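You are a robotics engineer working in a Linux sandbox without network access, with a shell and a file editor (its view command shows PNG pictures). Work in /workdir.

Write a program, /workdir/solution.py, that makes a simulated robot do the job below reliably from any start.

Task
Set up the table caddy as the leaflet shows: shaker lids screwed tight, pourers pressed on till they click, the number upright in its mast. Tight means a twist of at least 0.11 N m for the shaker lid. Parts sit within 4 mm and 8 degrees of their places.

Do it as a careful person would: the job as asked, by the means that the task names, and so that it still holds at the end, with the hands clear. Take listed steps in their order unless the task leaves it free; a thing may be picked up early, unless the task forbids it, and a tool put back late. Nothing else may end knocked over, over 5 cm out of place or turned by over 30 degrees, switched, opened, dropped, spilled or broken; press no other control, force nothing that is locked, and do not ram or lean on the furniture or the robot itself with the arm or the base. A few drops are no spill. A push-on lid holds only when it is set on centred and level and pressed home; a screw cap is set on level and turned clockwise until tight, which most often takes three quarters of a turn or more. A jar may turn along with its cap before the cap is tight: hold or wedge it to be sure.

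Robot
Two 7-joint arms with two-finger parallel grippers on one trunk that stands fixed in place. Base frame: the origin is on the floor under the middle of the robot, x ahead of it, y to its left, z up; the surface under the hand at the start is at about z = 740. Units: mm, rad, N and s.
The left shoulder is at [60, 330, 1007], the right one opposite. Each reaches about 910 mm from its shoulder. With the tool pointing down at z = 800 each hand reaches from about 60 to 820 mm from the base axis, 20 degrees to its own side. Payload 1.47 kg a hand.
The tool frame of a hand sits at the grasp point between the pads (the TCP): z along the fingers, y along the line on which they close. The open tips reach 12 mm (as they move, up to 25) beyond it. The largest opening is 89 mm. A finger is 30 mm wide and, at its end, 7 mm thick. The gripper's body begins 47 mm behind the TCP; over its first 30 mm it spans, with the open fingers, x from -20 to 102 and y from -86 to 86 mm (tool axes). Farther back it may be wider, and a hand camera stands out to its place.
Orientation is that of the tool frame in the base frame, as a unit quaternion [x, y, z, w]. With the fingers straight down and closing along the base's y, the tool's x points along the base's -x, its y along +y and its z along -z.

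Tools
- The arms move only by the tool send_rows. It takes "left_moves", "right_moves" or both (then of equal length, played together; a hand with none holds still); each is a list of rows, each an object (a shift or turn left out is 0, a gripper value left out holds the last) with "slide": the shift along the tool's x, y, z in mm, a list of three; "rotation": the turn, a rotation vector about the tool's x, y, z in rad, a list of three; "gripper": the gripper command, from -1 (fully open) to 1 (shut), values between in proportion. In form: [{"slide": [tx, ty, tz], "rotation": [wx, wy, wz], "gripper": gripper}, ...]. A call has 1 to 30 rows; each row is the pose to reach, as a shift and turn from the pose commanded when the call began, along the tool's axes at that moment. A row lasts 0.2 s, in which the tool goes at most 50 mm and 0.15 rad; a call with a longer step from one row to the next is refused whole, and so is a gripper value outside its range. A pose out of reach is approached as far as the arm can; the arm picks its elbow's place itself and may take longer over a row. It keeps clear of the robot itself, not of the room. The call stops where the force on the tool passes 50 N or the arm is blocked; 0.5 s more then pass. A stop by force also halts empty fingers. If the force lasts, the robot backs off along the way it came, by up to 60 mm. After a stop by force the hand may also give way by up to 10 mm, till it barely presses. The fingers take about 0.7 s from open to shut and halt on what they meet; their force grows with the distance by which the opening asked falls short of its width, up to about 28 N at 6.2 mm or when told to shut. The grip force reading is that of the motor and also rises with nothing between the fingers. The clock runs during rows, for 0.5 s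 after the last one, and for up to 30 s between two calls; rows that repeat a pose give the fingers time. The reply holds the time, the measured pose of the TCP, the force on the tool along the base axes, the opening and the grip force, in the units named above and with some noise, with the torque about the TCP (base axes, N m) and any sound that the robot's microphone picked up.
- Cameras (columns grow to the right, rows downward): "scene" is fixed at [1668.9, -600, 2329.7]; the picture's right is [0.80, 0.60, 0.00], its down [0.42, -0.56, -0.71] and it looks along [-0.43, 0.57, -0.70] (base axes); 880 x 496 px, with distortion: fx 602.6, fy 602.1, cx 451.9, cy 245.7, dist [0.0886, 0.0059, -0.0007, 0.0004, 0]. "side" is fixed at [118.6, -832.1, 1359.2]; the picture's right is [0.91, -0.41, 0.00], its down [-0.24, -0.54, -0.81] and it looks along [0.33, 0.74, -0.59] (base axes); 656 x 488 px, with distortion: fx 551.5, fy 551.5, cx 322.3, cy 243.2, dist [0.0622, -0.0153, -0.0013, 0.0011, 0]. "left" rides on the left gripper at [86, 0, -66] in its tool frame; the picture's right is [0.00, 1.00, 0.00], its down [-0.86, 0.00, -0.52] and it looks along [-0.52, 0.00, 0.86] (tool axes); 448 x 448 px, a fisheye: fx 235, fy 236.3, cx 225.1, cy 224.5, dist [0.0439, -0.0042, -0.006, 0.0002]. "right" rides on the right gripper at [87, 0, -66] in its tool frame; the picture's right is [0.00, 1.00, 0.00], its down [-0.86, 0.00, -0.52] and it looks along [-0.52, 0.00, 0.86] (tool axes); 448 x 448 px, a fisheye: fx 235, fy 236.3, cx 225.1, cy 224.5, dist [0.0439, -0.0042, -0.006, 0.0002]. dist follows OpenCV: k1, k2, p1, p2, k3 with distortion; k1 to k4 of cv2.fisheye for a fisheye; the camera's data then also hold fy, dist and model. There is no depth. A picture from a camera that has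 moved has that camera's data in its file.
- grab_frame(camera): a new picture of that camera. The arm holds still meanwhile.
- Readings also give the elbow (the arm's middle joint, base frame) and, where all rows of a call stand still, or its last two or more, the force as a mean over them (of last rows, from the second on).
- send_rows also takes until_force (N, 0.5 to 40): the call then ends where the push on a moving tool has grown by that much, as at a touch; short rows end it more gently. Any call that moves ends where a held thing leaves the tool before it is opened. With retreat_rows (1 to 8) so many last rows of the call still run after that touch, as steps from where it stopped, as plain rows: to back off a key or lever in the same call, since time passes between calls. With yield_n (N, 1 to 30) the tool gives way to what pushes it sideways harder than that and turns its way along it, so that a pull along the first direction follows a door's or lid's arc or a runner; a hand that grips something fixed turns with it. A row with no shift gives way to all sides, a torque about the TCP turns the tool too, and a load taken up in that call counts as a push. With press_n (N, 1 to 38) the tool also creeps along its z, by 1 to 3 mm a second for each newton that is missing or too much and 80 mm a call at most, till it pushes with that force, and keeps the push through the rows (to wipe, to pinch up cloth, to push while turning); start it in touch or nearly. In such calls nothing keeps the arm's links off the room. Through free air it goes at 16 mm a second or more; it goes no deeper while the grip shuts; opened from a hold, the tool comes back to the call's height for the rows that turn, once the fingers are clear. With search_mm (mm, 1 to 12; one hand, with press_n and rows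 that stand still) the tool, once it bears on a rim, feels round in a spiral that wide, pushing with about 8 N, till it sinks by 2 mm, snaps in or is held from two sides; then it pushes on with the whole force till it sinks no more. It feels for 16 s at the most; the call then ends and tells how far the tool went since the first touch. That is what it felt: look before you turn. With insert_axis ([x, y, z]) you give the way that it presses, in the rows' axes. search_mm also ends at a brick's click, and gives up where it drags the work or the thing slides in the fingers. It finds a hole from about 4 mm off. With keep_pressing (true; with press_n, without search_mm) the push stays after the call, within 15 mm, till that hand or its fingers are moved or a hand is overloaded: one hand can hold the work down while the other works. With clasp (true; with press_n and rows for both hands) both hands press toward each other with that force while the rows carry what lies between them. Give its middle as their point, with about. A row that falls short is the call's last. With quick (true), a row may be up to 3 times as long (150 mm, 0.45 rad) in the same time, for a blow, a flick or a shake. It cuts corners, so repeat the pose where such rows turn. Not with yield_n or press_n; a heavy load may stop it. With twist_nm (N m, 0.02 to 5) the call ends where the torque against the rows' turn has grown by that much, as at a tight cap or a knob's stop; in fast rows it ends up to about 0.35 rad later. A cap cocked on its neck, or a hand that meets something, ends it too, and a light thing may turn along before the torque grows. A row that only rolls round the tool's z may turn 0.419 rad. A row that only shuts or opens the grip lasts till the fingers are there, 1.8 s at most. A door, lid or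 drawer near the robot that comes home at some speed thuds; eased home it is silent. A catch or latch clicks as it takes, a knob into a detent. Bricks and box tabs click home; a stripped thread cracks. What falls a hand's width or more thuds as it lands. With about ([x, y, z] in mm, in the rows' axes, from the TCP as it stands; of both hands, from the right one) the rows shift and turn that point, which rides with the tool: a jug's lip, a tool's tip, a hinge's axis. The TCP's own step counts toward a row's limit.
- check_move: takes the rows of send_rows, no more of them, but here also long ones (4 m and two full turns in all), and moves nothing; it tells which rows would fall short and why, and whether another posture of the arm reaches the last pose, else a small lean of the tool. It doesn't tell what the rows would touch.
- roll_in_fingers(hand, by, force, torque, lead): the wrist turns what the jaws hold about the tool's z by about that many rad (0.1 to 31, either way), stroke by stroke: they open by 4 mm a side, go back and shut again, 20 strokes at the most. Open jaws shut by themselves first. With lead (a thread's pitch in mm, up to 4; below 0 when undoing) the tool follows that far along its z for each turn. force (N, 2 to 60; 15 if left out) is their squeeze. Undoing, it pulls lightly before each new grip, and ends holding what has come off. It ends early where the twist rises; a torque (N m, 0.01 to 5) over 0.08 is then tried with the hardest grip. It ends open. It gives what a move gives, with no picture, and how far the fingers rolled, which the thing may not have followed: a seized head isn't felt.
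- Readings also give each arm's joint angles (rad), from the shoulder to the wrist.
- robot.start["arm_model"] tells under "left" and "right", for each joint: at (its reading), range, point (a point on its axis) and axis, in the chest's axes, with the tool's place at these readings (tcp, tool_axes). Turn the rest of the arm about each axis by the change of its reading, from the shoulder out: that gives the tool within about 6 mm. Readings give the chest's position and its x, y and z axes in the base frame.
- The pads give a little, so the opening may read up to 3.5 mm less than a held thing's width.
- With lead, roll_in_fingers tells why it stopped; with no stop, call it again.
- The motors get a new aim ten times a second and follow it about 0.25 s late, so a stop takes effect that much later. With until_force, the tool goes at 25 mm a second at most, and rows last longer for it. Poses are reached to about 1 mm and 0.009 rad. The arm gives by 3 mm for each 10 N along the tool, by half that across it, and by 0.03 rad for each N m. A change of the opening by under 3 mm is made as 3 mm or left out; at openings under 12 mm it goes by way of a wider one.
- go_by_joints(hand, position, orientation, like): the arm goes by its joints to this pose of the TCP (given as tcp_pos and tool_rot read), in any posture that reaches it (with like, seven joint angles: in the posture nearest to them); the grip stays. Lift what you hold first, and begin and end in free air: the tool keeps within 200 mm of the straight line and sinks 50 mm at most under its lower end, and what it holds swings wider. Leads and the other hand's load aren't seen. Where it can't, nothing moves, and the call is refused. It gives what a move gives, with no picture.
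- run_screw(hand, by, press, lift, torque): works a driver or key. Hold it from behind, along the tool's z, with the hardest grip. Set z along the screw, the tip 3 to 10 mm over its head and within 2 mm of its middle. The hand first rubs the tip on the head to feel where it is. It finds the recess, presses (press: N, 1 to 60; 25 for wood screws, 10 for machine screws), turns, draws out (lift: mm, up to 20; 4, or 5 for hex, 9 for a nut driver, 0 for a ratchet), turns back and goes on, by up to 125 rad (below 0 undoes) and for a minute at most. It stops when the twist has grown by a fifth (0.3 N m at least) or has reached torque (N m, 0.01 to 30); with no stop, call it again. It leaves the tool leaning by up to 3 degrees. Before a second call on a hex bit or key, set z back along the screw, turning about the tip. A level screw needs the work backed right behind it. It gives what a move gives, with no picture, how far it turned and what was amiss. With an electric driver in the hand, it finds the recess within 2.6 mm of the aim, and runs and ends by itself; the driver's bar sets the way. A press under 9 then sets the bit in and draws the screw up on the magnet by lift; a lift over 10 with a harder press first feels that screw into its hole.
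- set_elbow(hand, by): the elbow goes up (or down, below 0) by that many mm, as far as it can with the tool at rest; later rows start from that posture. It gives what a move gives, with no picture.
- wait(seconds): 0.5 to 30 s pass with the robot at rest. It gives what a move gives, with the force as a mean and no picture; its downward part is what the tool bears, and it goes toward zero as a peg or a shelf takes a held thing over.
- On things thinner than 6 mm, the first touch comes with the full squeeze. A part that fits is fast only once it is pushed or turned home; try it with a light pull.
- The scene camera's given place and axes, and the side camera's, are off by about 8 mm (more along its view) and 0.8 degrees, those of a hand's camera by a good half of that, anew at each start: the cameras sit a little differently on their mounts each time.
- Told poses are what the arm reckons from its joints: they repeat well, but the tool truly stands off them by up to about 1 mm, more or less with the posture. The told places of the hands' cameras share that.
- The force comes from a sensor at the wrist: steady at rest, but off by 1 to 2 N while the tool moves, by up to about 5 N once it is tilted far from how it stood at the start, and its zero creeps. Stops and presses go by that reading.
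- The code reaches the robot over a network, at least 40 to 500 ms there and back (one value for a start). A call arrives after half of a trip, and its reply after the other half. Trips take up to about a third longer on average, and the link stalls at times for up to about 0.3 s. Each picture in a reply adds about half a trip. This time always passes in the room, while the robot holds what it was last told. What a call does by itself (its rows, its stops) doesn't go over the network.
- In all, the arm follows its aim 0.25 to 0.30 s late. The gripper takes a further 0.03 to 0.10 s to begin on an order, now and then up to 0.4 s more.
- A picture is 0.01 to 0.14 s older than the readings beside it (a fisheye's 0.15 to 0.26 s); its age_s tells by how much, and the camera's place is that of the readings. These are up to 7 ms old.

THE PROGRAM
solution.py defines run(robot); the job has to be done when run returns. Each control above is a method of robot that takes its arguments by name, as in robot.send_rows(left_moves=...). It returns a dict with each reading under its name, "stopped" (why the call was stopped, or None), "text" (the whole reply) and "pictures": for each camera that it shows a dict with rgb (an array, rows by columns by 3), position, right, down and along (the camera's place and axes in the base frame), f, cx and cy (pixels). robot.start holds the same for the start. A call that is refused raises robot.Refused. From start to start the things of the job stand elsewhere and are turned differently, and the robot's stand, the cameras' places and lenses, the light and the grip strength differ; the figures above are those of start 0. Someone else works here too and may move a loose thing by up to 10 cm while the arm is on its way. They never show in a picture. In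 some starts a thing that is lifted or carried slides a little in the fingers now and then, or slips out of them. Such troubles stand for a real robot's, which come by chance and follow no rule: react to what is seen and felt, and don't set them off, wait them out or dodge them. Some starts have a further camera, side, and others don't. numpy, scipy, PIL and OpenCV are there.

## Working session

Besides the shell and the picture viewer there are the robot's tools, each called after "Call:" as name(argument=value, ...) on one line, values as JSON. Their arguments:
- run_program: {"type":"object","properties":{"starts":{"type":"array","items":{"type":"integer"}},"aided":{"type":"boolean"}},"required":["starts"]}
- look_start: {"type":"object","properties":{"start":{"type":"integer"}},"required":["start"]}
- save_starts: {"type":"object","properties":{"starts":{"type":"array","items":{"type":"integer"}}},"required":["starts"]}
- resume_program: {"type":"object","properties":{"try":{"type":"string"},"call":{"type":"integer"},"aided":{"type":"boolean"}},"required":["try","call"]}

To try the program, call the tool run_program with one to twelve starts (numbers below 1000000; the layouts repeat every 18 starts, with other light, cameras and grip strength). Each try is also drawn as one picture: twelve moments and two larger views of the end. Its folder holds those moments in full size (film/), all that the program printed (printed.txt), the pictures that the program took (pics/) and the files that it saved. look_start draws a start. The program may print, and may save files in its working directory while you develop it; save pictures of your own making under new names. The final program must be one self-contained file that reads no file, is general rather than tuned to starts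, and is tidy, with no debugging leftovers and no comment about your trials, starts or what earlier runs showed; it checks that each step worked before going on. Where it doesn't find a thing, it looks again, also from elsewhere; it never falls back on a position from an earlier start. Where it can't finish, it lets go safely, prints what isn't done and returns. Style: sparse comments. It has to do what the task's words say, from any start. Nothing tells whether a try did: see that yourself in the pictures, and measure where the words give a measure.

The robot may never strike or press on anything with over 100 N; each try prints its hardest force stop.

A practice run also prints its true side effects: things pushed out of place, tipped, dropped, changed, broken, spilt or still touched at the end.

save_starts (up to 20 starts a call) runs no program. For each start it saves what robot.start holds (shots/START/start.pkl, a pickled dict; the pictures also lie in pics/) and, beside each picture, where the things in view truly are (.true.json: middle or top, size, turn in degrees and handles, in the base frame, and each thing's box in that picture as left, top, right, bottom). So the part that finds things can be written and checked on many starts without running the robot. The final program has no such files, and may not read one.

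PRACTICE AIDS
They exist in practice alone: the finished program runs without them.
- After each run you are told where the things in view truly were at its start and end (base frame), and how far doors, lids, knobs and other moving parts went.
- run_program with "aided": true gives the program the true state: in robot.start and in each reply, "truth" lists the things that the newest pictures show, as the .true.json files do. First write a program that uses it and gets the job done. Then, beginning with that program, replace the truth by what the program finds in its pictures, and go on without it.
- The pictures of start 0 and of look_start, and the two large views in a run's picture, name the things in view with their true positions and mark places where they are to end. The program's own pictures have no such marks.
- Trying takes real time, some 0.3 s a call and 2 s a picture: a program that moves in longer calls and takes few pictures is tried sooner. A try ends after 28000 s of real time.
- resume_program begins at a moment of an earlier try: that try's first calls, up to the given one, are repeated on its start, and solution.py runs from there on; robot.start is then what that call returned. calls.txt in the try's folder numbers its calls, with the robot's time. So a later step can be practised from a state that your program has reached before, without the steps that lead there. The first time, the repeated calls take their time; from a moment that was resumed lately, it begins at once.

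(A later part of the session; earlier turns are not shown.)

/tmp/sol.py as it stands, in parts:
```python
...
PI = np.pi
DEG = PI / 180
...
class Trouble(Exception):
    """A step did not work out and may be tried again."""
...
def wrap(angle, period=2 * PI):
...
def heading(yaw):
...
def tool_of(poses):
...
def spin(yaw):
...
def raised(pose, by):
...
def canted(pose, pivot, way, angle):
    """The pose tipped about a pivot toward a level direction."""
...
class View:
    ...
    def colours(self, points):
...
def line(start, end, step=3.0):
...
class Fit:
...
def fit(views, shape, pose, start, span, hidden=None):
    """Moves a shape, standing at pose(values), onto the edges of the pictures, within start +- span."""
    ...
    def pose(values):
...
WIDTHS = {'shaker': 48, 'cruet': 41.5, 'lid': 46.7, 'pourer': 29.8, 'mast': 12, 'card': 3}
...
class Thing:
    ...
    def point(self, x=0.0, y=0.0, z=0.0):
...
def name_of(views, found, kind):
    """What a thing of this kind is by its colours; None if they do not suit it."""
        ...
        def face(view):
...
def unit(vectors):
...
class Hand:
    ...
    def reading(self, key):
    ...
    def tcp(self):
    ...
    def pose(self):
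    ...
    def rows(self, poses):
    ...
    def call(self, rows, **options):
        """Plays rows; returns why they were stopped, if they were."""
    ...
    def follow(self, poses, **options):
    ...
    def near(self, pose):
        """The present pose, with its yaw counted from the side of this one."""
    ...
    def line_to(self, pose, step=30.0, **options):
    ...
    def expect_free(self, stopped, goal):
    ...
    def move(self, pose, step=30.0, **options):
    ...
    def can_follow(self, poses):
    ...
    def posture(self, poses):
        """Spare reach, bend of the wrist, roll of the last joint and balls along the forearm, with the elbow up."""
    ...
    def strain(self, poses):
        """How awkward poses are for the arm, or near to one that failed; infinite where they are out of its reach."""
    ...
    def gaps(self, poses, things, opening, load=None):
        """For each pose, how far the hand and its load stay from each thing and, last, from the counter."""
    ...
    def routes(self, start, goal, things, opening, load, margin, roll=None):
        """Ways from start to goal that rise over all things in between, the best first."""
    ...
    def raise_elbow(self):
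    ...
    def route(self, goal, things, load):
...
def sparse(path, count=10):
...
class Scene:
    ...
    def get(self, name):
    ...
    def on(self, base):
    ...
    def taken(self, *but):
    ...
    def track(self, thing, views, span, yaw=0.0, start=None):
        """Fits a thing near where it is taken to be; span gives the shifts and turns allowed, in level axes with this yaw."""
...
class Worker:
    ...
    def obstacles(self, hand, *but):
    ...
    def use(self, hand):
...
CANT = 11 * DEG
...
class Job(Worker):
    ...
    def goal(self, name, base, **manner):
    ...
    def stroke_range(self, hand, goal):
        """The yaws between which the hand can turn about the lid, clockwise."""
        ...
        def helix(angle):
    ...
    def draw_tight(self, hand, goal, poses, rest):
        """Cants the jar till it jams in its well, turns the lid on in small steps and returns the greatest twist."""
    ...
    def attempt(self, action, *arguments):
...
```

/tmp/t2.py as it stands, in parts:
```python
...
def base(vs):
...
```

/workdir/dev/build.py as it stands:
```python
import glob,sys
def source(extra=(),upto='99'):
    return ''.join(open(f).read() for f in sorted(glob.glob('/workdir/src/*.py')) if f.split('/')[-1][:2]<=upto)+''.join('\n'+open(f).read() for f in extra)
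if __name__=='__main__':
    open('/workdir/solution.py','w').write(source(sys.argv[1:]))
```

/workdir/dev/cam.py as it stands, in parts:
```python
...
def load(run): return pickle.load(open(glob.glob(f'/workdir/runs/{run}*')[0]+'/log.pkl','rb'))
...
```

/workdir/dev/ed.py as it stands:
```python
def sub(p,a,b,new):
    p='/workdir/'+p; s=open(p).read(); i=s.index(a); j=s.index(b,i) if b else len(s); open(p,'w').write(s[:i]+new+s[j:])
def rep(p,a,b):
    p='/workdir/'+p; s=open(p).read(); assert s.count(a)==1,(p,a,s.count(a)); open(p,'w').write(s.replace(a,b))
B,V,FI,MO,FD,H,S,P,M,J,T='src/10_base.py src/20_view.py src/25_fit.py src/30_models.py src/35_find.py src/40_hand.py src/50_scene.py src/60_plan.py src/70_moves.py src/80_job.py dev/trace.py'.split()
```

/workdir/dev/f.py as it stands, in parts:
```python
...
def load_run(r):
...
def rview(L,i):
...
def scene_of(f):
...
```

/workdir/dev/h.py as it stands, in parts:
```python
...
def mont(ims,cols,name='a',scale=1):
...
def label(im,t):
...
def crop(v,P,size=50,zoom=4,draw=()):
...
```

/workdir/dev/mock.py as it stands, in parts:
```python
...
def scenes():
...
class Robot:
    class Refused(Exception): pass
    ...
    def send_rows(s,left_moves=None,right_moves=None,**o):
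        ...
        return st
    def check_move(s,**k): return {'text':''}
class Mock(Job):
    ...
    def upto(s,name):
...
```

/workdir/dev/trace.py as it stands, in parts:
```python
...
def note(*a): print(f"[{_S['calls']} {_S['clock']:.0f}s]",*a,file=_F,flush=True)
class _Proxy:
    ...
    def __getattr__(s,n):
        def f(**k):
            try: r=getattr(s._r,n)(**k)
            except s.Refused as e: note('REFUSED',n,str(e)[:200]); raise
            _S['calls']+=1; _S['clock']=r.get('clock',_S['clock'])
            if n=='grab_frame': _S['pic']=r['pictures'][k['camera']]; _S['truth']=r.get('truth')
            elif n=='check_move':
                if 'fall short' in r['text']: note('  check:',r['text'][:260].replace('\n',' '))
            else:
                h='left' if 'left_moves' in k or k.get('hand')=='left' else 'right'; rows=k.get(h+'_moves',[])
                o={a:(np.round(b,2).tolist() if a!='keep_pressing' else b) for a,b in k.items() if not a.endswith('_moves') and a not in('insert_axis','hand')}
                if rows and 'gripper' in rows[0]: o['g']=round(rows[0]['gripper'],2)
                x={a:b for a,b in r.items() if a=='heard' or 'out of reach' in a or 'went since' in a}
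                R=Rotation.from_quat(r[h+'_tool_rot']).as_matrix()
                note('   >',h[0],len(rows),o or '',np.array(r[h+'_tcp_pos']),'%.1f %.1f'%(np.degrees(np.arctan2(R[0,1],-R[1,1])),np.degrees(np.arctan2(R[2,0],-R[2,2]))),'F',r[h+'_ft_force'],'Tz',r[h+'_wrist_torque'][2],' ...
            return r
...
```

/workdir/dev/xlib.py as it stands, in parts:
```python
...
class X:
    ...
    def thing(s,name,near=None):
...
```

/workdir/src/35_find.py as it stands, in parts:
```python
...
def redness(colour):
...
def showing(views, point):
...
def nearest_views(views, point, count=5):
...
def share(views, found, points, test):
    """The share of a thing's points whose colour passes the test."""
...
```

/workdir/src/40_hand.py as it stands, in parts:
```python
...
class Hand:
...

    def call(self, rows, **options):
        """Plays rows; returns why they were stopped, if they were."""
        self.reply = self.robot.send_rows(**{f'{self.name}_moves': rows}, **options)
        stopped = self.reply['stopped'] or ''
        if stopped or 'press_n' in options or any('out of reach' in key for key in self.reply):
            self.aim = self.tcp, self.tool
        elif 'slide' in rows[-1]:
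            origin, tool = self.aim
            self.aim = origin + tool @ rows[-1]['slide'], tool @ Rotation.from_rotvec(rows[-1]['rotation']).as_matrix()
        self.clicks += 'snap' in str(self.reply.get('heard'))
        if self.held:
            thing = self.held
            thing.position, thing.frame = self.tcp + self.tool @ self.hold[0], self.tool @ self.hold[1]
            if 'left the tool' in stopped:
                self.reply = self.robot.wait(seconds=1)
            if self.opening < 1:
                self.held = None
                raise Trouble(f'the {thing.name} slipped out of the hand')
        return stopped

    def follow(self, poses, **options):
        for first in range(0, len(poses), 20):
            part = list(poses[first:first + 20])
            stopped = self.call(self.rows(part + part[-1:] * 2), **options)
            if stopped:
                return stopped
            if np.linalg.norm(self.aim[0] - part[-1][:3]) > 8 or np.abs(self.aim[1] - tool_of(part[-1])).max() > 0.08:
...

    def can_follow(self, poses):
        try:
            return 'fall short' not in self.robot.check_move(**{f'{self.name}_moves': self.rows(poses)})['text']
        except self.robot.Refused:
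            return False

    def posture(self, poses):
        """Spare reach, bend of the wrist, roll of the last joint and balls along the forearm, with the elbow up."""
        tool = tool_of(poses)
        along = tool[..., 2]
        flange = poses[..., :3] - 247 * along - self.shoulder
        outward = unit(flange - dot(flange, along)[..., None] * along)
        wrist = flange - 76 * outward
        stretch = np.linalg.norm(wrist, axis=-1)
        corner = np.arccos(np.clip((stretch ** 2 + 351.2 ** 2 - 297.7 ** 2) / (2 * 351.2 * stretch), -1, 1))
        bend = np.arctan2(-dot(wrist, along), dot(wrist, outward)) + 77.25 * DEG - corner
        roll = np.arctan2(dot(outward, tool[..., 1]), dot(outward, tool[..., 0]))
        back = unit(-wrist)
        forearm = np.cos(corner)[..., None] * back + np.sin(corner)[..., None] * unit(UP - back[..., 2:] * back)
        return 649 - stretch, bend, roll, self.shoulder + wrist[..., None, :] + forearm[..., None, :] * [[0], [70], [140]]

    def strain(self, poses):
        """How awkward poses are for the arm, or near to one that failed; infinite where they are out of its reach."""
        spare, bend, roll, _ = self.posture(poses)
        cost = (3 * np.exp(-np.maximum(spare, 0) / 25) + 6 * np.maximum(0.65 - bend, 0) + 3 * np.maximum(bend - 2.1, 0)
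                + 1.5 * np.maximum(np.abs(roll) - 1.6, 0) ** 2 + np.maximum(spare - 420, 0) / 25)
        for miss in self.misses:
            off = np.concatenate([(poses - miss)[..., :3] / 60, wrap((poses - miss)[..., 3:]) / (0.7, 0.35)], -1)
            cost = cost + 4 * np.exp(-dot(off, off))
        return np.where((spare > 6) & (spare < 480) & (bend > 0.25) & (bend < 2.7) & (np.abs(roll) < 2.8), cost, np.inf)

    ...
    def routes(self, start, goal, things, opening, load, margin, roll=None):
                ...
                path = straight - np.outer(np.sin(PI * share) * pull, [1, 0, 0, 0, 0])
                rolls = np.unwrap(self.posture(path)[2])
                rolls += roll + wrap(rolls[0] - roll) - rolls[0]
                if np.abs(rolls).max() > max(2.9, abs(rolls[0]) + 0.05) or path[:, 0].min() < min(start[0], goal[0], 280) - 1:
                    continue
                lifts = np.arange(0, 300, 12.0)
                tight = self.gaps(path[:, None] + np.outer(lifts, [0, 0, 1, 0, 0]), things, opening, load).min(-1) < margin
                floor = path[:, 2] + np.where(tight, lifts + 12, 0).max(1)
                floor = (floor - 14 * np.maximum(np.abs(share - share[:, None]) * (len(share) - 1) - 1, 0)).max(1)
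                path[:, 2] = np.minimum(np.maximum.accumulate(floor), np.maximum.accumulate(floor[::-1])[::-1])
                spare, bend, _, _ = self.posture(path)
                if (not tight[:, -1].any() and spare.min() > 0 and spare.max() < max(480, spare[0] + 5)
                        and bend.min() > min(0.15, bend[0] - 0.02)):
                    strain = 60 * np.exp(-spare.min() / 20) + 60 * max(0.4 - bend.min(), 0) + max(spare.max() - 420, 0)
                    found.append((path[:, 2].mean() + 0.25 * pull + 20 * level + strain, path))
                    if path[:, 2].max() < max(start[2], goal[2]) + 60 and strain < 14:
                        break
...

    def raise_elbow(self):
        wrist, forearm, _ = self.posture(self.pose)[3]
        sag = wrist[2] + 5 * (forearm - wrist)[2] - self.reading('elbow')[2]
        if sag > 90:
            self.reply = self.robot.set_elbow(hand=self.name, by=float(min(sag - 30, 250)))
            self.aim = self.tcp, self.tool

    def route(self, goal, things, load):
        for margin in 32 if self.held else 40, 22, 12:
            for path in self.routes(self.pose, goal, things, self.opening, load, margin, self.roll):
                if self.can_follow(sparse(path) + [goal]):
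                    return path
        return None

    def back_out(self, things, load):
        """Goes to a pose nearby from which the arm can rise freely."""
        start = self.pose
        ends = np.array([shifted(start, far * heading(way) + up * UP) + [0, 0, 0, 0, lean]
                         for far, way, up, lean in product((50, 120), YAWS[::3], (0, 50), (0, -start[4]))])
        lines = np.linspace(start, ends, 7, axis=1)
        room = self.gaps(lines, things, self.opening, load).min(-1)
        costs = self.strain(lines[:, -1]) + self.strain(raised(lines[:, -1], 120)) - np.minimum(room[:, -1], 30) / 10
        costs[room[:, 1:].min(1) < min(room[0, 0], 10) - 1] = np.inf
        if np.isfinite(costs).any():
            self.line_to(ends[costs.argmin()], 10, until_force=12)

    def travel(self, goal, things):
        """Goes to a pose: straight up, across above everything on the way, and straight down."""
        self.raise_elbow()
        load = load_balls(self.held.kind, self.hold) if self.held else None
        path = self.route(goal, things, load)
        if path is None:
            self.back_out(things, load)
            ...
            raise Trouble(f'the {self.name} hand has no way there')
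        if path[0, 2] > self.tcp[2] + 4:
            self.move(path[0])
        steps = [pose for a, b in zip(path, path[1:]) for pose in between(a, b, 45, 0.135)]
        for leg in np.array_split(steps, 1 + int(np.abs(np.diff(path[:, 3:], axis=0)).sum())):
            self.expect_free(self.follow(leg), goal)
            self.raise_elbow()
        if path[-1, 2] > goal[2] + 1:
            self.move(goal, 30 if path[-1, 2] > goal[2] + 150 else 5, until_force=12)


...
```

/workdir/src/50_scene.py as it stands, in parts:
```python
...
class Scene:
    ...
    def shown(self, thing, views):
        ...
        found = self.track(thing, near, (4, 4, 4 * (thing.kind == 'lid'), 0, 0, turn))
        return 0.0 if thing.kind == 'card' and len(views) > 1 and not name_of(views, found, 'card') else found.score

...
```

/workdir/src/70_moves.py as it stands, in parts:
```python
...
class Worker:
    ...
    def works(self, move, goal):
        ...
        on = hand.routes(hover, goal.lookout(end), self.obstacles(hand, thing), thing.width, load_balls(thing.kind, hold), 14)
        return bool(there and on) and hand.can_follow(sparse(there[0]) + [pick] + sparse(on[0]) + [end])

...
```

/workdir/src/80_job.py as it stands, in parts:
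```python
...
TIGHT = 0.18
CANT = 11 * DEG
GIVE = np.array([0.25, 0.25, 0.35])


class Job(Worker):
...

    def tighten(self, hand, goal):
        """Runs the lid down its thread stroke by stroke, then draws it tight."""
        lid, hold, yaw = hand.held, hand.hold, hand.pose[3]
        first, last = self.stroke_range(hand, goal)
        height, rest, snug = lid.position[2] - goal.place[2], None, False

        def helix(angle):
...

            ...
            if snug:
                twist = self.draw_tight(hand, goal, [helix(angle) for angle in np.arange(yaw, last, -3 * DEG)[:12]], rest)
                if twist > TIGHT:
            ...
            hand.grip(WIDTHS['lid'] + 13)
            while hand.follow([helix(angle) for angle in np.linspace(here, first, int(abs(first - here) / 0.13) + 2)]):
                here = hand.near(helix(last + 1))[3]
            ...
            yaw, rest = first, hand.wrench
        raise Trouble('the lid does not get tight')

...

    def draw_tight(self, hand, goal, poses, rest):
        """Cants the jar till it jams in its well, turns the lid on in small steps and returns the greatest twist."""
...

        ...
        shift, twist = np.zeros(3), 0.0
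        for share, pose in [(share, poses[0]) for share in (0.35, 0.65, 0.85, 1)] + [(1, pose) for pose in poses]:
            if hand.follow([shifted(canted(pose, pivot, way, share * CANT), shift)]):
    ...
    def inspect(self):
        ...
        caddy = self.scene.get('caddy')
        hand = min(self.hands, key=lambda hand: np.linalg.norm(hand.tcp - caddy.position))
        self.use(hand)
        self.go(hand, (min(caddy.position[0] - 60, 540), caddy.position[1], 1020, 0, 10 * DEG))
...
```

```bash
cd /workdir && python3 - <<'EOF'
import pickle,glob,numpy as np
s=pickle.load(open(sorted(glob.glob('shots/*/start.pkl'))[0],'rb'))
m=s['arm_model']
print(m['right']); print([k for k in m]); print([k for k in s])
EOF
grep -m2 "check:.*joint 4" runs/038_start119/notes.txt; for r in runs/03[68]*; do echo -n "$r: "; grep -c "joint 4 at" $r/notes.txt; done | grep -v ": 0"; ls runs/038_start119; head -c 600 runs/038_start119/calls.txt
```

```text
{'at': [-0.9889, -0.71942, 0.61017, 2.15967, 0.38746, 1.60361, 2.65098], 'range': [[-3.05433, 3.05433], [-2.02458, 2.05949], [-3.05433, 3.05433], [-0.05236, 3.15905], [-3.05433, 3.05433], [-1.65806, 3.10669], [-3.05433, 3.05433]], 'point': [[60.0, -330.0, 0.0], [60.0, -330.0, 0.0], [-46.1, -168.7, 220.4], [-3.2, -179.2, 248.7], [310.4, -314.0, 331.2], [310.4, -314.0, 331.2], [377.3, -349.8, 234.0]], 'axis': [[0.0, 0.0, 1.0], [0.8354, 0.5497, 0.0], [-0.3622, 0.5505, 0.7522], [0.4477, 0.8106, -0.3776], [0.881, -0.4721, 0.0312], [0.4723, 0.8814, 0.0001], [-0.0014, 0.0009, -1.0]], 'slides': [False, False, False, False, False, False, False], 'tcp': [377.1, -349.7, 84.2], 'tool_axes': [[-1.0, 0.0013, 0.0014], [0.0013, 1.0, 0.0009], [-0.0014, 0.0009, -1.0]]}
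['left', 'right']
['stopped', 'text', 'clock', 'left_tcp_pos', 'left_tool_rot', 'left_ft_force', 'left_wrist_torque', 'left_grip_width', 'left_grip_force', 'left_joint angles', 'left_elbow', 'right_tcp_pos', 'right_tool_rot', 'right_ft_force', 'right_wrist_torque', 'right_grip_width', 'right_grip_force', 'right_joint angles', 'right_elbow', 'chest position', 'chest axes', 'pictures', 'arm_model']
[588 985s]   check: right hand would fall short: row 1, 2, 3, 4, 5, 6, 7, 8, 9, 10, 11 (row 1: joint 4 at its end (1 is at the shoulder); short by 10.0 mm and 0.017 rad; another posture of the arm reaches the last pose)
[589 985s]   check: right hand would fall short: row 1, 2, 3, 4, 5, 6, 7, 8, 9, 10, 11 (row 1: joint 4 at its end (1 is at the shoulder); short by 10.0 mm and 0.017 rad; another posture of the arm reaches the last pose)
runs/038_start119: 268
calls.txt
film
film.png
fits.pkl
log0.pkl
log1.pkl
notes.txt
pics
printed.txt
solution.py
1 0.1 s check_move
2 2.5 s send_rows
3 4.7 s send_rows
4 6.9 s send_rows
5 9.1 s send_rows
6 11.3 s send_rows
7 11.4 s check_move
8 13.8 s send_rows
9 16.0 s send_rows
10 18.2 s send_rows
11 20.4 s send_rows
12 21.6 s send_rows
13 22.4 s send_rows
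14 22.5 s grab_frame
15 27.0 s send_rows
16 27.1 s check_move
17 29.1 s send_rows
18 30.9 s send_rows
19 30.9 s grab_frame
20 31.1 s check_move
21 32.3 s send_rows
22 34.5 s send_rows
23 34.5 s grab_frame
24 34.7 s check_move
25 36.7 s send_rows
26 38.6 s send_rows
27 39.9 s send_rows
28 39.9 s grab_frame
29 40.0 s check_move
30 42.4 s send_rows
31 4
```

```bash
cd /workdir && python3 - <<'EOF'
import pickle,glob,numpy as np
for r,h in(('119','right'),('122','left'),('120','left'),('121','right'),('126','right')):
    L=sum((pickle.load(open(f,'rb')) for f in sorted(glob.glob(f'runs/038_start{r}/log*.pkl'))),[])
    print(r,h); last=None; o=''
    for i,e in enumerate(L):
        j=np.array(e['state'][h+'_joint angles'])
        if last is None or abs(j[2]-last[2])>0.45: o+=f"{i}{e['tag'][:3]}:{np.round(j[:3],1).tolist()} ".replace(', ',','); last=j
    print(o)
EOF
grep -h "'by'" runs/038_start1{19,22}/notes.txt | cut -c1-110 | head -20
```

```text
119 right
0cle:[0.1,-0.8,-0.4] 13sea:[0.5,1.1,0.4] 15bri:[0.5,0.8,-0.1] 30put:[0.5,-0.9,-0.6] 34scr:[2.2,-0.7,-2.1] 40cle:[2.2,0.8,-2.8] 47cle:[2.4,-0.1,-1.9] 50cle:[1.2,-0.3,-1.2] 53res:[0.5,0.4,-0.6] 
122 left
0cle:[1.0,0.2,-0.4] 13sea:[2.7,-1.0,-1.9] 18sea:[0.6,-1.0,-0.6] 23sea:[2.4,-1.2,-1.9] 29put:[1.5,-0.4,-1.3] 31put:[1.6,0.2,-1.7] 32put:[2.2,0.8,-2.8] 40put:[2.8,-0.5,-1.8] 47put:[2.2,0.8,-2.8] 60scr:[2.9,-0.8,-2.2] 
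120 left
0cle:[0.8,0.2,-0.2] 31cle:[0.1,0.0,0.3] 33cle:[0.0,-0.8,-0.3] 76cle:[2.9,-0.4,-2.0] 78cle:[1.9,-0.5,-1.3] 80cle:[1.0,-0.4,-0.8] 94cle:[0.6,-0.0,-0.2] 112put:[2.2,0.8,-2.8] 
121 right
0cle:[0.2,-0.8,-0.4] 7cle:[0.7,0.6,0.0] 28scr:[0.6,0.5,-0.8] 31con:[0.6,1.0,-0.3] 38put:[2.2,0.8,-2.8] 54res:[2.6,-1.1,-2.3] 60put:[0.6,-1.0,-0.6] 66res:[2.7,-1.0,-1.9] 68put:[0.7,-1.0,-0.7] 81bri:[0.1,0.7,0.6] 84ins:[0.7,0.6,0.1] 85cle:[0.2,-0.8,-0.4] 92cle:[0.7,0.4,0.0] 114ins:[0.0,0.3,0.7] 116cle:[-0.3,-0.7,-0.1] 123cle:[0.4,0.7,0.5] 129ins:[-0.3,0.6,1.2] 131cle:[-0.7,-0.7,0.2] 138cle:[-0.0,0.6,1.0] 140cle:[-1.1,0.7,1.5] 142cle:[-2.0,-0.1,2.0] 144ins:[-2.8,0.8,2.6] 174cle:[-2.2,-0.2,2.1] 175ins:[-2.0,-0.3,2.6] 
126 right
0cle:[-0.6,-0.7,0.1] 7cle:[-0.2,-0.6,0.8] 9cle:[0.1,-0.4,0.1] 11cle:[-0.9,-0.8,0.8] 13sea:[-1.6,-0.9,2.4] 17con:[-1.3,-0.1,1.9] 18sea:[-2.4,1.1,2.4] 30bri:[-1.3,0.1,1.9] 36scr:[-0.9,-0.8,0.3] 40sea:[-0.3,0.3,1.2] 45sea:[-1.1,-0.8,0.4] 58put:[-1.4,-0.8,1.7] 60bri:[-0.1,-0.4,0.3] 75ins:[-0.3,-0.7,1.0] 
[109 177s]    > l 0 {'by': 72.33} [597.2 325.  886. ] -79.8 24.3 F [0.2, -0.3, 0.9] Tz 0.0 w 66.8 j67 [0.862, 
[192 311s]    > l 0 {'by': 101.72} [711.8 159.4 825.9] 49.8 31.9 F [-0.3, -0.3, -0.4] Tz 0.02 w 66.0 j67 [0.75
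[279 471s]    > r 0 {'by': 90.43} [ 572.4 -270.5  824.6] 100.0 16.3 F [-0.4, 0.1, 0.1] Tz 0.01 w 66.0 j67 [0.8
[587 985s]    > r 0 {'by': 129.42} [728.7  -7.  838. ] 83.0 23.4 F [-0.5, -0.3, -0.5] Tz -0.01 w 59.7 j67 [1.5
[141 221s]    > l 0 {'by': 65.47} [510.2 350.3 954.5] -28.8 12.9 F [-0.1, -0.4, 0.1] Tz 0.02 w 67.2 j67 [0.901
[162 246s]    > l 0 {'by': 69.43} [ 621.9 -101.5  924.2] -100.0 24.4 F [-0.2, -0.4, -1.6] Tz 0.01 w 47.9 j67 [
[165 251s]    > l 0 {'by': 88.61} [693.6 261.3 915.7] -100.0 23.7 F [0.0, -0.3, -1.6] Tz -0.01 w 47.9 j67 [1.2
[254 389s]    > l 0 {'by': 81.72} [580.1 -78.9 902.5] 78.3 -8.1 F [-0.1, -0.2, -1.6] Tz 0.0 w 47.6 j67 [1.538,
[260 396s]    > l 0 {'by': 87.62} [692.  262.3 877.9] 60.4 -8.2 F [0.1, -0.1, -1.8] Tz 0.0 w 47.6 j67 [1.321, 
[280 425s]    > l 0 {'by': 80.43} [ 570.5   14.6 1029.7] -45.0 14.8 F [0.3, -0.3, -0.4] Tz 0.01 w 88.7 j67 [1.
```

```bash
cd /workdir/dev && cat > /tmp/q.py <<'EOF'
from mock import *
SC=scenes(); j=Mock(SC[11]); t=j.upto(('lid','herbs')); h=j.hands[1]; goal=j.goal('lid','herbs')
pivot=np.array([728,-3,760.]); across=j.scene.get('caddy').frame[:,1]; others=j.obstacles(h,goal.base)
for way in across,-across:
  for yaw in 82.7,50,20:
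    p=canted(np.r_[724.6,-6.9,839.6,yaw*DEG,24*DEG],pivot,way,CANT); g=h.gaps(p,others,47)
    print(way.round(1),yaw,np.round(h.posture(p)[:3],2),h.strain(p).round(1),[(o.name,int(x)) for o,x in zip(others,g) if x<25])
for s in .35,.65,.85: print(s,np.round(h.posture(canted(np.r_[724.6,-6.9,839.6,82.7*DEG,24*DEG],pivot,np.array([1.,0,0]),s*CANT))[:3],2))
for yaw in 82.6,90,102.8,110: print(yaw,np.round(h.posture(np.r_[724.6,-7,842,yaw*DEG,24*DEG])[:3],2))
EOF
PYTHONPATH=.:$PYTHONPATH python3 /tmp/q.py; cd ..; ./n.sh 038_start119 s 330 480;  ./n.sh 038_start121 850 856 | grep "fit\|TROU"; ./n.sh 038_start120 69 69 | grep "fit\|TROU" | tail -4; sed -n '/^def name_of/,/^def /p' src/35_find.py; grep -n "^COLOURS" -A6 src/35_find.py
```

```text
[-1. -0.  0.] 82.7 [85.31  0.55  1.16] 0.7 []
[-1. -0.  0.] 50 [117.93   0.24   0.51] inf [('chili', 16), ('lid', 11)]
[-1. -0.  0.] 20 [123.53   0.18  -0.19] inf [('chili', 10), ('lid', 5)]
[ 1.  0. -0.] 82.7 [-22.27   1.42   1.07] inf []
[ 1.  0. -0.] 50 [17.24  1.03  0.48] 1.5 [('chili', 24), ('lid', 20)]
[ 1.  0. -0.] 20 [26.89  0.93 -0.09] 1.0 [('chili', 12), ('lid', 8)]
0.35 [13.98  1.11  1.1 ]
0.65 [-2.54  1.36  1.09]
0.85 [-13.62   1.39   1.08]
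82.6 [33.03  0.94  1.11]
90 [21.41  1.06  1.24]
102.8 [-0.38  1.39  1.45]
110 [-13.22   1.45   1.57]
--- /workdir/runs/038_start119
[334 574s] == draw_tight right   
[353 597s] == screw_lid herbs
[353 597s] == restage lid 
[354 597s] TAKE lid right cost 1.2 yaw -40 lean 8 set -110
[367 619s] == put_down right  
[372 626s] TROUBLE Trouble the lid slipped out of the hand
[441 708s] stock [] caddy(690,-71) shelf(1280,14) cabinet(250,-906) leaflet(831,117) holder(697,-281) cheese*(725,-138) chili*(725,-69) herbs*(723,-3) mast*(704,-237) card*(691,-321) lid*(725,-138) lid*(725,-69) vinegar(519,31) lid(563,-367) pourer/90(521,-165
[441 708s] == screw_lid herbs
[441 708s] == restage lid 
[442 708s] TAKE lid right cost 0.4 yaw 60 lean -8 set 60
[455 757s] == put_down right  
[464 769s] TAKE lid right cost 9.0 yaw 90 lean 24 set 90
[855 1501s] fit 475 caddy v 100 (12, 12, 0, 0, 0, 4) score 0.74 seen 1.19 d [-0.1 -0.3 0. ] 
[855 1501s] fit 476 caddy v 100 (2.5, 2.5, 2.5, 0, 0, 0.6666666666666666) score 0.78 seen 1.15 d [-0.1 -0.5 -1.8] 
[855 1501s] fit 477 caddy v 100 (2.5, 2.5, 2.5, 0, 0, 0.6666666666666666) score 0.78 seen 1.15 d [-0.1 -0.5 -1.8] 
[855 1501s] fit 478 card v 100 (4, 4, 0, 0, 0, 4) score 0.74 seen 2.11 d [0.4 1.4 0. ] 
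[855 1501s] TROUBLE Lost the card is not where it was
[69 99s] fit 10 lid v 1 (4, 4, 4, 0, 0, 4) score 0.03 seen 3.97 d [ 3.4 -1.7 -4.3] 
[69 99s] fit 11 pourer v 7 (4, 4, 0, 0, 0, 0) score 0.25 seen 4.00 d [ 4.5 -4.1 0. ] 
[69 99s] fit 12 pourer v 7 (4, 4, 0, 0, 0, 0) score 0.23 seen 3.26 d [ 1.5 -3.6 0. ] 
[69 99s] TROUBLE Trouble not found: card
def name_of(views, found, kind):
    """What a thing of this kind is by its colours; None if they do not suit it."""
    if kind in JARS:
        return jar_name(views, found, kind)
    if kind == 'mast':
        post = line((0, 0, 10), (0, 0, 135))[:, 0]
        return kind if share(nearest_views(views, found.position), found, post, black) > 0.5 else None
    if kind == 'card':
        def face(view):
            eye = (view.eye - found.position) @ found.frame
            return abs(eye[1]) / (eye @ eye)

        facing_it, band = sorted(showing(views, found.position), key=face)[-3:], line((-26, 0, 55), (26, 0, 55))[:, 0]
        return kind if share(facing_it, found, band, lambda colour: redness(colour) > 0.2) > 0.2 else None
    return kind


def hole_depth(views, found):
```

```bash
cd /workdir && ./n.sh 038_start120 69 69 | grep " card"; ./n.sh 038_start120 136 136 | grep " card";  sed -n '/^def showing/,/^def jar_name/p' src/35_find.py | head -60; cat dev/f.py
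```

```text
[69 99s] fit 7 card v 9 (4, 4, 0, 0, 0, 4) score 0.47 seen 1.97 d [2. 0.3 0. ] 
[69 99s] TROUBLE Trouble not found: card
[136 221s] fit 19 card v 22 (4, 4, 0, 0, 0, 4) score 0.47 seen 2.64 d [ 1.4 -0. 0. ] 
[136 221s] TROUBLE Trouble not found: card
def showing(views, point):
    return [view for view in views if view.colours(point[None])[1].all()] or views


def nearest_views(views, point, count=5):
    point = np.array(point, float)
    return sorted(showing(views, point), key=lambda view: np.linalg.norm((view.eye - point) * [1, 1, 0.5]))[:count]


def jar_name(views, jar, kind):
from h import *
def rdir(r): return sorted(glob.glob(f'/workdir/runs/{r}*'))[0]
def load_run(r):
    d=rdir(r); L=sum((pickle.load(open(f,'rb')) for f in sorted(glob.glob(d+'/log*.pkl'))),[]); F=pickle.load(open(d+'/fits.pkl','rb')); return L,F
def rview(L,i):
    e=L[i]; v=mkview(e,{e['cam']:e['mount']}); v.white=e['white']; v.index=i; return v
def scene_of(f):
    sc=Scene(); sc.things=[Thing(*t) for t in f['things']]; t=Thing(f['name'],f['kind'],*f['start']); sc.things.append(t); return sc,t
def showfit(L,f,size=200,zoom=2,raw=False,pos=None,fr=None):
    v=rview(L,f['view']); pos=f['position'] if pos is None else pos; fr=f['frame'] if fr is None else fr
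    e=placed(shape_of(f["kind"],Thing("",f["kind"],pos,fr).pitch)((v.eye-pos)@fr),pos,fr); sc,t=scene_of(f); ok=~sc.hidden(t)(e[:,0],v)&v.colours(e[:,0])[1]
    return crop(v,e[:,0].mean(0),size,zoom,[] if raw else [(e[ok,0],(255,0,255)),(e[~ok,0],(0,160,255))])
if __name__=='__main__':
    r,size,zoom,cols,*idx=sys.argv[1:]; L,F=load_run(r); ims=[]
    for i in idx:
        raw=i.endswith('r'); k=int(i.rstrip('r')); ims.append(label(showfit(L,F[k],int(size),int(zoom),raw),f"{k} {F[k]['name']} {F[k]['score']:.2f}"))
    mont(ims,int(cols))
```

```bash
cd /workdir/dev && sed -n '/^def share/,/^def /p' ../src/35_find.py; grep -n -A3 "^def redness" ../src/*.py; cat > /tmp/q.py <<'EOF'
from f import *
ims=[]
for r,k,idx in(('038_start120',7,range(1,13)),('038_start121',478,range(98,102))):
    L,F=load_run(r); f=F[k]; print(f['views'])
    for i in idx:
        v=rview(L,i); eye=(v.eye-f['position'])@f['frame']
        if v.colours(f['position'][None])[1].all():
            pts=f['position']+line((-26,0,55),(26,0,55))[:,0]@f['frame'].T
            c=v.colours(pts)[0]
            ims.append(label(crop(v,f['position']+[0,0,35],90,2,[]),f"{i} {np.degrees(np.arcsin(abs(eye[1])/np.linalg.norm(eye))):.0f}d r{np.median(redness(c)):.2f}"))
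mont(ims,6)
EOF
PYTHONPATH=.:$PYTHONPATH python3 /tmp/q.py
```

```text
def share(views, found, points, test):
    """The share of a thing's points whose colour passes the test."""
    colours = (view.colours(found.position + points @ found.frame.T) for view in views)
    passed = np.hstack([test(colour)[free] for colour, free in colours])
    return passed.sum() / max(len(passed), 1)


def name_of(views, found, kind):
../src/35_find.py:5:def redness(colour):
../src/35_find.py-6-    return np.log((colour[..., 0] + 0.05) / (colour[..., 1] + 0.05))
../src/35_find.py-7-
../src/35_find.py-8-
[11, 12, 10, 9]
[99, 98, 100]
```

View /workdir/v/a.png

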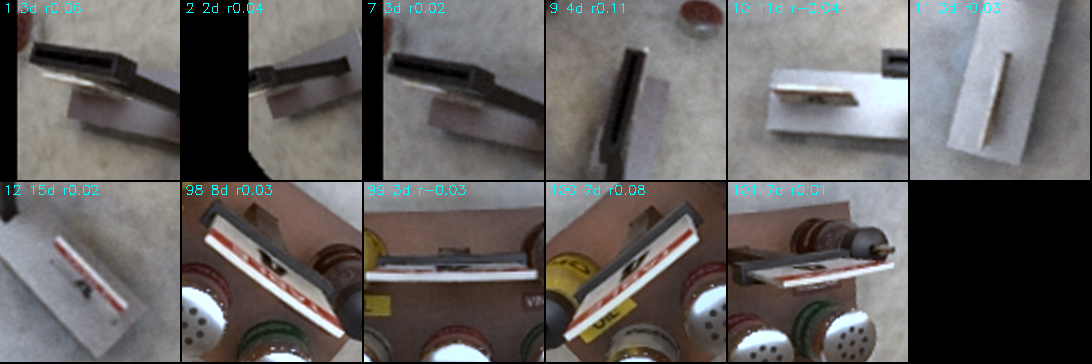

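```bash
cd /workdir/dev && cat > /tmp/q.py <<'EOF'
from f import *
def stats(vs,pos,fr):
    t=Thing('card','card',pos,fr); vs=showing(vs,pos)
    red=max(share([v],t,line((-26,y,55),(26,y,55))[:,0],lambda c:redness(c)>.2) for v in nearest_views(vs,pos) for y in(-2.5,-1.5,1.5,2.5))
    top=[round(float(max(np.median(v.colours(pos+line((-26,y,61),(26,y,61))[:,0]@fr.T)[0].min(-1)) for y in(-1,0,1))),2) for v in nearest_views(vs,pos,4)]
    return 'red %.2f top %s'%(red,top)
for r in '119 120 121 122 126 112'.split():
    L,F=load_run('038_start'+r); n=0
    for k,f in enumerate(F):
        if f['kind']=='card' and len(f['views'])>1 and n<4:
            n+=1; vs=[rview(L,i) for i in f['views']]; print(r,k,'z%.0f %.2f'%(f['position'][2],f['score']),stats(vs,f['position'],f['frame']))
EOF
PYTHONPATH=.:$PYTHONPATH python3 /tmp/q.py; grep -n -B1 -A8 "def balance" ../src/20_view.py; sed -n '/^def find_fallen/,$p' ../src/35_find.py
```

```text
119 7 z745 0.64 red 1.00 top [1.25, 1.35, 1.04, 1.45]
119 176 z745 0.66 red 1.00 top [1.29, 1.44, 1.04, 1.31]
120 7 z745 0.47 red 0.00 top [1.12, 0.61, 1.2, 0.19]
120 19 z745 0.47 red 0.94 top [1.07, 1.19, 1.22, 1.15]
120 31 z745 0.58 red 1.00 top [1.07, 1.12, 1.17, 0.23]
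120 280 z745 0.45 red 1.00 top [1.16, 1.28, 1.32, 1.13]
121 7 z745 0.63 red 1.00 top [0.63, 0.78, 1.22, 0.78]
121 474 z876 0.58 red 1.00 top [1.16, 1.4, 1.13, 1.25]
121 478 z876 0.74 red 0.94 top [1.19, 1.42, 1.27]
121 479 z876 0.58 red 1.00 top [1.09, 1.22, 1.26, 1.48]
122 7 z745 0.59 red 1.00 top [1.13, 1.22, 1.04, 1.15]
122 82 z745 0.69 red 1.00 top [1.19, 1.18, 1.1, 1.17]
122 100 z745 0.58 red 1.00 top [0.85, 0.86, 0.68, 1.25]
126 7 z745 0.56 red 1.00 top [1.44, 1.29, 1.45, 0.91]
126 424 z876 0.73 red 1.00 top [1.8, 1.32, 1.13]
112 7 z745 0.48 red 1.00 top [1.2, 1.33, 0.7, 1.28]
112 171 z745 0.58 red 1.00 top [1.3, 1.3, 0.97, 0.08]
112 245 z745 0.59 red 1.00 top [1.28, 1.38, 1.06, 0.07]
112 462 z876 0.72 red 0.82 top [1.59, 0.85, 0.94]
68-
69:    def balance(self, tint):
70-        self.white = (tint * np.median(self.counter_colours() / tint)).astype(np.float32)
71-
72-
73-def ring(radius, z=0.0, centre=(0, 0), step=3.0):
74-    """Points and tangents of a level circle."""
75-    angle = np.linspace(0, 2 * PI, max(12, int(2 * PI * radius / step)), endpoint=False)
76-    return np.stack([np.array([*centre, z]) + radius * heading(angle), heading(angle + PI / 2)], 1)
77-
def find_fallen(views, area, kind, taken):
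    """Like find_loose, for the rests in which a part only ends up by falling."""
    found = []
    for pitch in [pitch for pitch in RESTS[kind] if pitch or kind in FLAT]:
        pose, shape = resting(kind, pitch), shape_of(kind, pitch)
        position, frame = pose(np.zeros(3))
        outline = placed(shape(((TABLE + 600) * UP - position) @ frame), position, frame)
        middle = outline[:, 0, 0].mean()
        outline[:, 0, 0] -= middle
        plan = Plan(views, np.percentile(outline[:, 0, 2], 25 if pitch == 90 else 75), *area)
        free = ~taken(plan.points)
        yaws = np.arange(0, 360 if pitch < 180 else 1, 7.5) * DEG
        for x, y, yaw in best_turn(plan, yaws, lambda turn: free * plan.match(outline @ turn.T), 9):
            near = nearest_views(views, (x, y, TABLE + 20), 4)
            ways = product((yaw, yaw + PI), (-13, 0, 13)) if pitch == 90 else [(yaw, 0)]
            starts = [np.array([x, y, way]) + (shift - middle) * heading(way) for way, shift in ways]
            best = max((fit(near, shape, pose, start, (7, 7, 9 * DEG)) for start in starts), key=score_of)
            if not taken(best.position + GRIP_HEIGHT[kind] * best.frame[:, 2]):
                plainness = 0.15 if kind == 'lid' and pitch == 90 else 0.06
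                best.score = best.score * min(best.seen / 1.5, 1) - plainness
                found.append((name_of(views, best, kind), best))
    return found


def calibrate(views, caddy):
    """One camera's mounting error from its pictures of the caddy, with the caddy's place and each picture's misfit."""
    mount, pose = np.zeros(6), standing(TABLE)
    for view in views:
        view.correct(mount)
    places = [fit([view], caddy_shape, pose, caddy, (18, 18, 3 * DEG)).values for view in views]
    for within in (3.0, 2.0, 1.5):
        marks = []
        for view, (position, frame) in zip(views, map(pose, places)):
            local = caddy_shape((view.eye - position) @ frame)
            trace = Trace(view, placed(local, position, frame), 6)
            offsets, weights = trace.nearest(within)
            marks.append((local[:, 0], trace.at + offsets[:, None] * trace.normal, trace.normal * np.sqrt(weights)[:, None]))

        def misfits(values):
            position, frame = pose(values[:3])
            for view, (points, pixels, normals) in zip(views, marks):
                view.correct(values[3:])
                yield ((view.project(position + points @ frame.T) - pixels) * normals).sum(1)

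        solved = least_squares(lambda v: np.hstack([*misfits(v), v[3:] / [8, 8, 8, 1.4, 1.4, 1.4]]),
                               np.r_[caddy, mount], loss='soft_l1', f_scale=0.2, x_scale=[1, 1, 0.01] + [1] * 6).x
        caddy, mount = solved[:3], solved[3:]
        left_over = [np.sqrt((m ** 2).sum() / max((mark[2] ** 2).sum(), 1)) for m, mark in zip(misfits(solved), marks)]
        places = [caddy] * len(views)
    return mount, caddy, left_over
```

```bash
cd /workdir/dev && cat > /tmp/q.py <<'EOF'
from f import *
L,F=load_run('038_start121'); idx=[i for i,e in enumerate(L) if e['tag']=='clear' and i>80]
groups=np.split(idx,np.flatnonzero(np.diff(idx)>1)+1); f=F[479]
for g in groups:
    vs=[rview(L,i) for i in g[1:]]; sc,t=scene_of(f); h=sc.get('holder'); o=''
    for flip in 1,-1:
        c=Thing('card','card',h.point(40*flip,0,5),h.frame,h); near=nearest_views(vs,c.point(z=48),4); fo=sc.track(c,near,(4,4,0,0,0,4))
        red=max(share([v],fo,line((-26,y,55),(26,y,55))[:,0],lambda c:redness(c)>.2) for v in near for y in(-2.5,-1.5,1.5,2.5)); o+=' %.2f red %.2f |'%(fo.score,red)
    print(len(g),o)
EOF
PYTHONPATH=.:$PYTHONPATH python3 /tmp/q.py
```

```text
13  0.28 red 0.00 | 0.19 red 0.00 |
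13  0.22 red 0.29 | 0.17 red 0.00 |
13  0.26 red 0.00 | 0.17 red 0.00 |
13  0.28 red 0.00 | 0.20 red 0.00 |
13  0.24 red 0.06 | 0.15 red 0.00 |
13  0.27 red 0.00 | 0.17 red 0.00 |
13  0.31 red 0.00 | 0.20 red 0.00 |
```

```bash
cd /workdir && cp -r src src_v6 && cd dev && cat > /tmp/e.py <<'EOF'
from ed import *
sub(FD,"        def face(view):","    return kind\n\n\ndef hole_depth",'''        bands = [line((-26, y, 55), (26, y, 55))[:, 0] for y in (-2.5, -1.5, 1.5, 2.5)]
        red = max(share([view], found, band, lambda colour: redness(colour) > 0.2)
                  for view in nearest_views(views, found.position) for band in bands)
        return kind if red > 0.5 else None
''')
sub(FD,"            ways = product((yaw, yaw + PI)","            if not taken(best",'''            ways = [(yaw, 0)]
            if pitch == 90:
                ways = product(yaw + np.arange(4) * PI / 2, [0]) if kind == 'card' else product((yaw, yaw + PI), (-13, 0, 13))
            fits = [fit(near, shape, pose, [x, y, way] + (shift - middle) * heading(way), (7, 7, 9 * DEG)) for way, shift in ways]
            best = max(fits, key=lambda one: one.score + (kind == 'card' and bool(name_of(near, one, kind))))
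''')
rep(S,"        return 0.0 if thing.kind == 'card' and len(views) > 1 and not name_of(views, found, 'card') else found.score",
"        return found.score - 0.1 * (thing.kind == 'card' and len(views) > 1 and not name_of(views, found, 'card'))")
sub(H,"    def call(self","        self.clicks +=",'''    def call(self, rows, **options):
        origin, tool = self.aim
        if 'slide' in rows[-1]:
            origin, tool = origin + tool @ rows[-1]['slide'], tool @ Rotation.from_rotvec(rows[-1]['rotation']).as_matrix()
        reply = self.robot.send_rows(**{f'{self.name}_moves': rows}, **options)
        return self.take_in(reply, None if 'press_n' in options else (origin, tool))

    def swing(self, pose):
        """Goes by the joints to a pose nearby, so that the elbow stays up and the shoulder does not wind."""
        wrist, forearm, _ = self.posture(pose)[3] - self.shoulder
        elbow, like, tool = wrist + 5 * (forearm - wrist), self.reading('joint angles'), tool_of(pose)
        like[:2] = -self.side * np.arctan2(wrist[1], wrist[0]), np.arctan2(elbow[:2] @ unit(wrist[:2]), elbow[2]) - 0.18
        like[2:4] = 0, max(like[3], 0.9)
        try:
            reply = self.robot.go_by_joints(hand=self.name, position=pose[:3].tolist(), like=like.tolist(),
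                                            orientation=Rotation.from_matrix(tool).as_quat().tolist())
        except self.robot.Refused:
            return self.line_to(pose)
        return self.take_in(reply, (pose[:3], tool))

    def take_in(self, reply, aim):
        """Notes the outcome of a move; returns why it was stopped, if it was."""
        self.reply, stopped = reply, reply['stopped'] or ''
        short = stopped or any('out of reach' in key for key in reply)
        self.aim = aim if aim and not short else (self.tcp, self.tool)
''')
sub(H,"    def can_follow","    def posture","")
rep(H,"            off = np.concatenate([(poses - miss)[..., :3] / 60, wrap((poses - miss)[..., 3:]) / (0.7, 0.35)], -1)",
"            off = poses[..., :5] - miss\n            off = np.concatenate([off[..., :3] / 60, wrap(off[..., 3:]) / (0.7, 0.35)], -1)")
sub(H,"    def raise_elbow","    def back_out",'''    def route(self, goal, things, load):
        for margin in 32 if self.held else 40, 22, 14:
            paths = self.routes(self.pose, goal, things, self.opening, load, margin, self.roll)
            if paths:
                return paths[0]
        return None

''')
rep(H,"(len(share) - 1) - 1, 0)","(len(share) - 1) - 2, 0)")
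rep(H,"        self.raise_elbow()\n        load","        load")
sub(H,"        if path[0, 2] > self.tcp[2] + 4:",None,'''        if path[0, 2] > self.tcp[2] + 4:
            stopped = self.line_to(path[0])
            self.expect_free(self.swing(path[0]) if stopped == 'out of reach' else stopped, goal)
        for leg in np.array_split(path[1:], (len(path) + 3) // 5):
            self.expect_free(self.swing(leg[-1]), goal)
        if path[-1, 2] > goal[2] + 1:
            self.move(goal, 30 if path[-1, 2] > goal[2] + 150 else 5, until_force=12)
''')
rep(M,"        return bool(there and on) and hand.can_follow(sparse(there[0]) + [pick] + sparse(on[0]) + [end])","        return bool(there and on)")
rep(J,"        hand = min(self.hands, key=lambda hand: np.linalg.norm(hand.tcp - caddy.position))\n","        hand = self.hands[int(caddy.position[1] < 0)]\n")
rep(J,"    def tighten(self",'''    def best_cant(self, hand, goal, first, last):
        """The yaw from which the lid is best drawn tight, and the way to cant its jar for that."""
        across, others = self.scene.get('caddy').frame[:, 1], self.obstacles(hand, goal.base)

        def cost(option):
            yaw, way = option
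            ends = np.array([canted(goal.pose(hand.hold, end), goal.base.point(z=PIVOT), way, CANT) for end in (yaw, yaw - 33 * DEG)])
            return np.minimum(hand.strain(ends), 50).sum() + 8 * np.exp(-hand.gaps(ends, others, WIDTHS['lid']) / 6).sum()

        return min(product(np.arange(first, last + 33 * DEG, -10 * DEG), (across, -across)), key=cost)

    def tighten(self''')
rep(J,"CANT = 11 * DEG\n","CANT = 11 * DEG\nPIVOT = 12.0\n")
rep(J,"        first, last = self.stroke_range(hand, goal)\n","        first, last = self.stroke_range(hand, goal)\n        final, way = self.best_cant(hand, goal, first, last)\n")
rep(J,"-3 * DEG)[:12]], rest)","-3 * DEG)[:12]], way, rest)")
sub(J,"            while hand.follow([helix(angle)","        raise Trouble('the lid does not get tight')",'''            start = min(final, first) if snug else first
            while hand.follow([helix(angle) for angle in np.linspace(here, start, int(abs(start - here) / 0.13) + 2)]):
                here = hand.near(helix(last + 1))[3]
                first = start = here - 20 * DEG
                if first < last + 25 * DEG:
                    raise Trouble('the hand cannot turn back')
            yaw, rest = start, hand.wrench
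''')
sub(J,"    def draw_tight","        for share, pose in",'''    def draw_tight(self, hand, goal, poses, way, rest):
        """Cants the jar till it jams in its well, turns the lid on in small steps and returns the greatest twist."""
        pivot, shift, twist = goal.base.point(z=PIVOT), np.zeros(3), 0.0
''')
rep(T,"""a not in('insert_axis','hand')}""","""a not in('insert_axis','hand','position','orientation','like')}""")
rep(T,"""'j67',r[h+'_joint angles'][5:],'el',round(r[h+'_elbow'][2])""","""'j',' '.join('%.1f'%x for x in r[h+'_joint angles'])""")
rep(T,"""                if rows and 'gripper'""","""                if 'position' in k: o['off']=round(float(np.linalg.norm(np.array(r[h+'_tcp_pos'])-k['position'])),1)
                if rows and 'gripper'""")
rep('dev/mock.py',"    def check_move(s,**k): return {'text':''}","    def go_by_joints(s,**k): raise s.Refused()")
EOF
PYTHONPATH=.:$PYTHONPATH python3 /tmp/e.py; cd ..; ./n.sh 038_start112 470 482 | grep -v " fit \| look" | cut -c1-190
cat > /tmp/x.py <<'EOF'
def _run(robot):
    job=Job(robot); sc=job.scene
    sc.things=[Thing('caddy','caddy',np.array([694,-70,740.]),spin(89*DEG))]+[Thing('cheese','shaker',np.array([728,y,750.]),np.eye(3)) for y in(-137,-71,-3)]+[Thing('mast','mast',np.array([704,-237,745.]),spin(-98*DEG)),Thing('shelf','shelf',np.array([1280,14,740.]),np.eye(3))]
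    r=job.hands[1]; job.attempt(job.clear); job.attempt(job.park,r)
    for h in job.hands[::-1]:
        job.use(h)
        for p in ((620,-100,950,-100,24),(580,-80,950,78,-8),(400,-150,930,-120,48),(300,100,900,40,0),(330,300,900,100,48),(700,200,950,0,24),(520,0,1060,0,10)):
            note('==',p); job.attempt(job.go,h,(p[0],p[1]*h.side,p[2],p[3]*h.side*DEG,p[4]*DEG)); h.line_to(raised(h.pose,-5))
EOF
python3 dev/build.py dev/trace.py /tmp/x.py
```

```text
--- /workdir/runs/038_start112
[470 926s] > r 8 {'until_force': 12} [509.3 145. 884. ] 119.8 0.6 F [0.1, -0.1, 0.2] Tz 0.0 w 60.8 j67 [1.269, -1.56] el 1171 
[472 928s] > r 3 [507.5 145.6 872.6] 120.3 0.0 F [0.1, -0.4, 0.1] Tz 0.0 w 60.8 j67 [1.239, -1.569] el 1169 
[473 932s] > r 14 {'until_force': 8} [508.2 146.2 814.3] 120.3 0.1 F [-0.1, -0.2, -0.2] Tz 0.01 w 60.8 j67 [1.133, -1.599] el 1149 
[475 935s] > r 1 {'g': 1} [508.2 146.3 814.4] 120.3 0.1 F [0.0, 0.1, 0.0] Tz 0.0 w 42.0 j67 [1.134, -1.599] el 1149 
[476 936s] > r 5 [508.6 145.5 843.4] 120.3 0.6 F [0.6, -0.1, 0.3] Tz 0.01 w 33.6 j67 [1.182, -1.597] el 1160 the held thing left the tool; the commanded pose is now the 
[477 938s] > r 0 {'seconds': 1} [508.7 145.6 843.4] 120.3 0.6 F [0.4, 0.1, 0.0] Tz -0.01 w 33.6 j67 [1.183, -1.597] el 1160 
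[477 938s] TROUBLE Trouble the right hand was stopped: stopped in row 5 (right hand): the held thing left the tool; the commanded pose is now the measured one
[477 938s] == clear
[478 940s] > r 6 [508.8 145.2 888.8] 120.3 0.6 F [0.0, -0.3, -1.9] Tz 0.0 w 33.6 j67 [1.278, -1.578] el 1172 
[478 940s] == put_back right
[480 942s] > r 3 [507.9 145.6 888.7] 120.3 0.1 F [0.0, 0.0, -1.8] Tz -0.01 w 33.6 j67 [1.278, -1.573] el 1171 
[481 944s] > r 7 {'until_force': 12} [508. 146.2 864.1] 120.3 0.1 F [-0.1, -0.2, -1.6] Tz 0.0 w 33.1 j67 [1.227, -1.587] el 1165 
[482 947s] > r 20 {'until_force': 3} [508. 146. 843.7] 120.3 0.1 F [-0.1, -0.2, -1.3] Tz 0.0 w 33.1 j67 [1.189, -1.597] el 1158 FORCE
```

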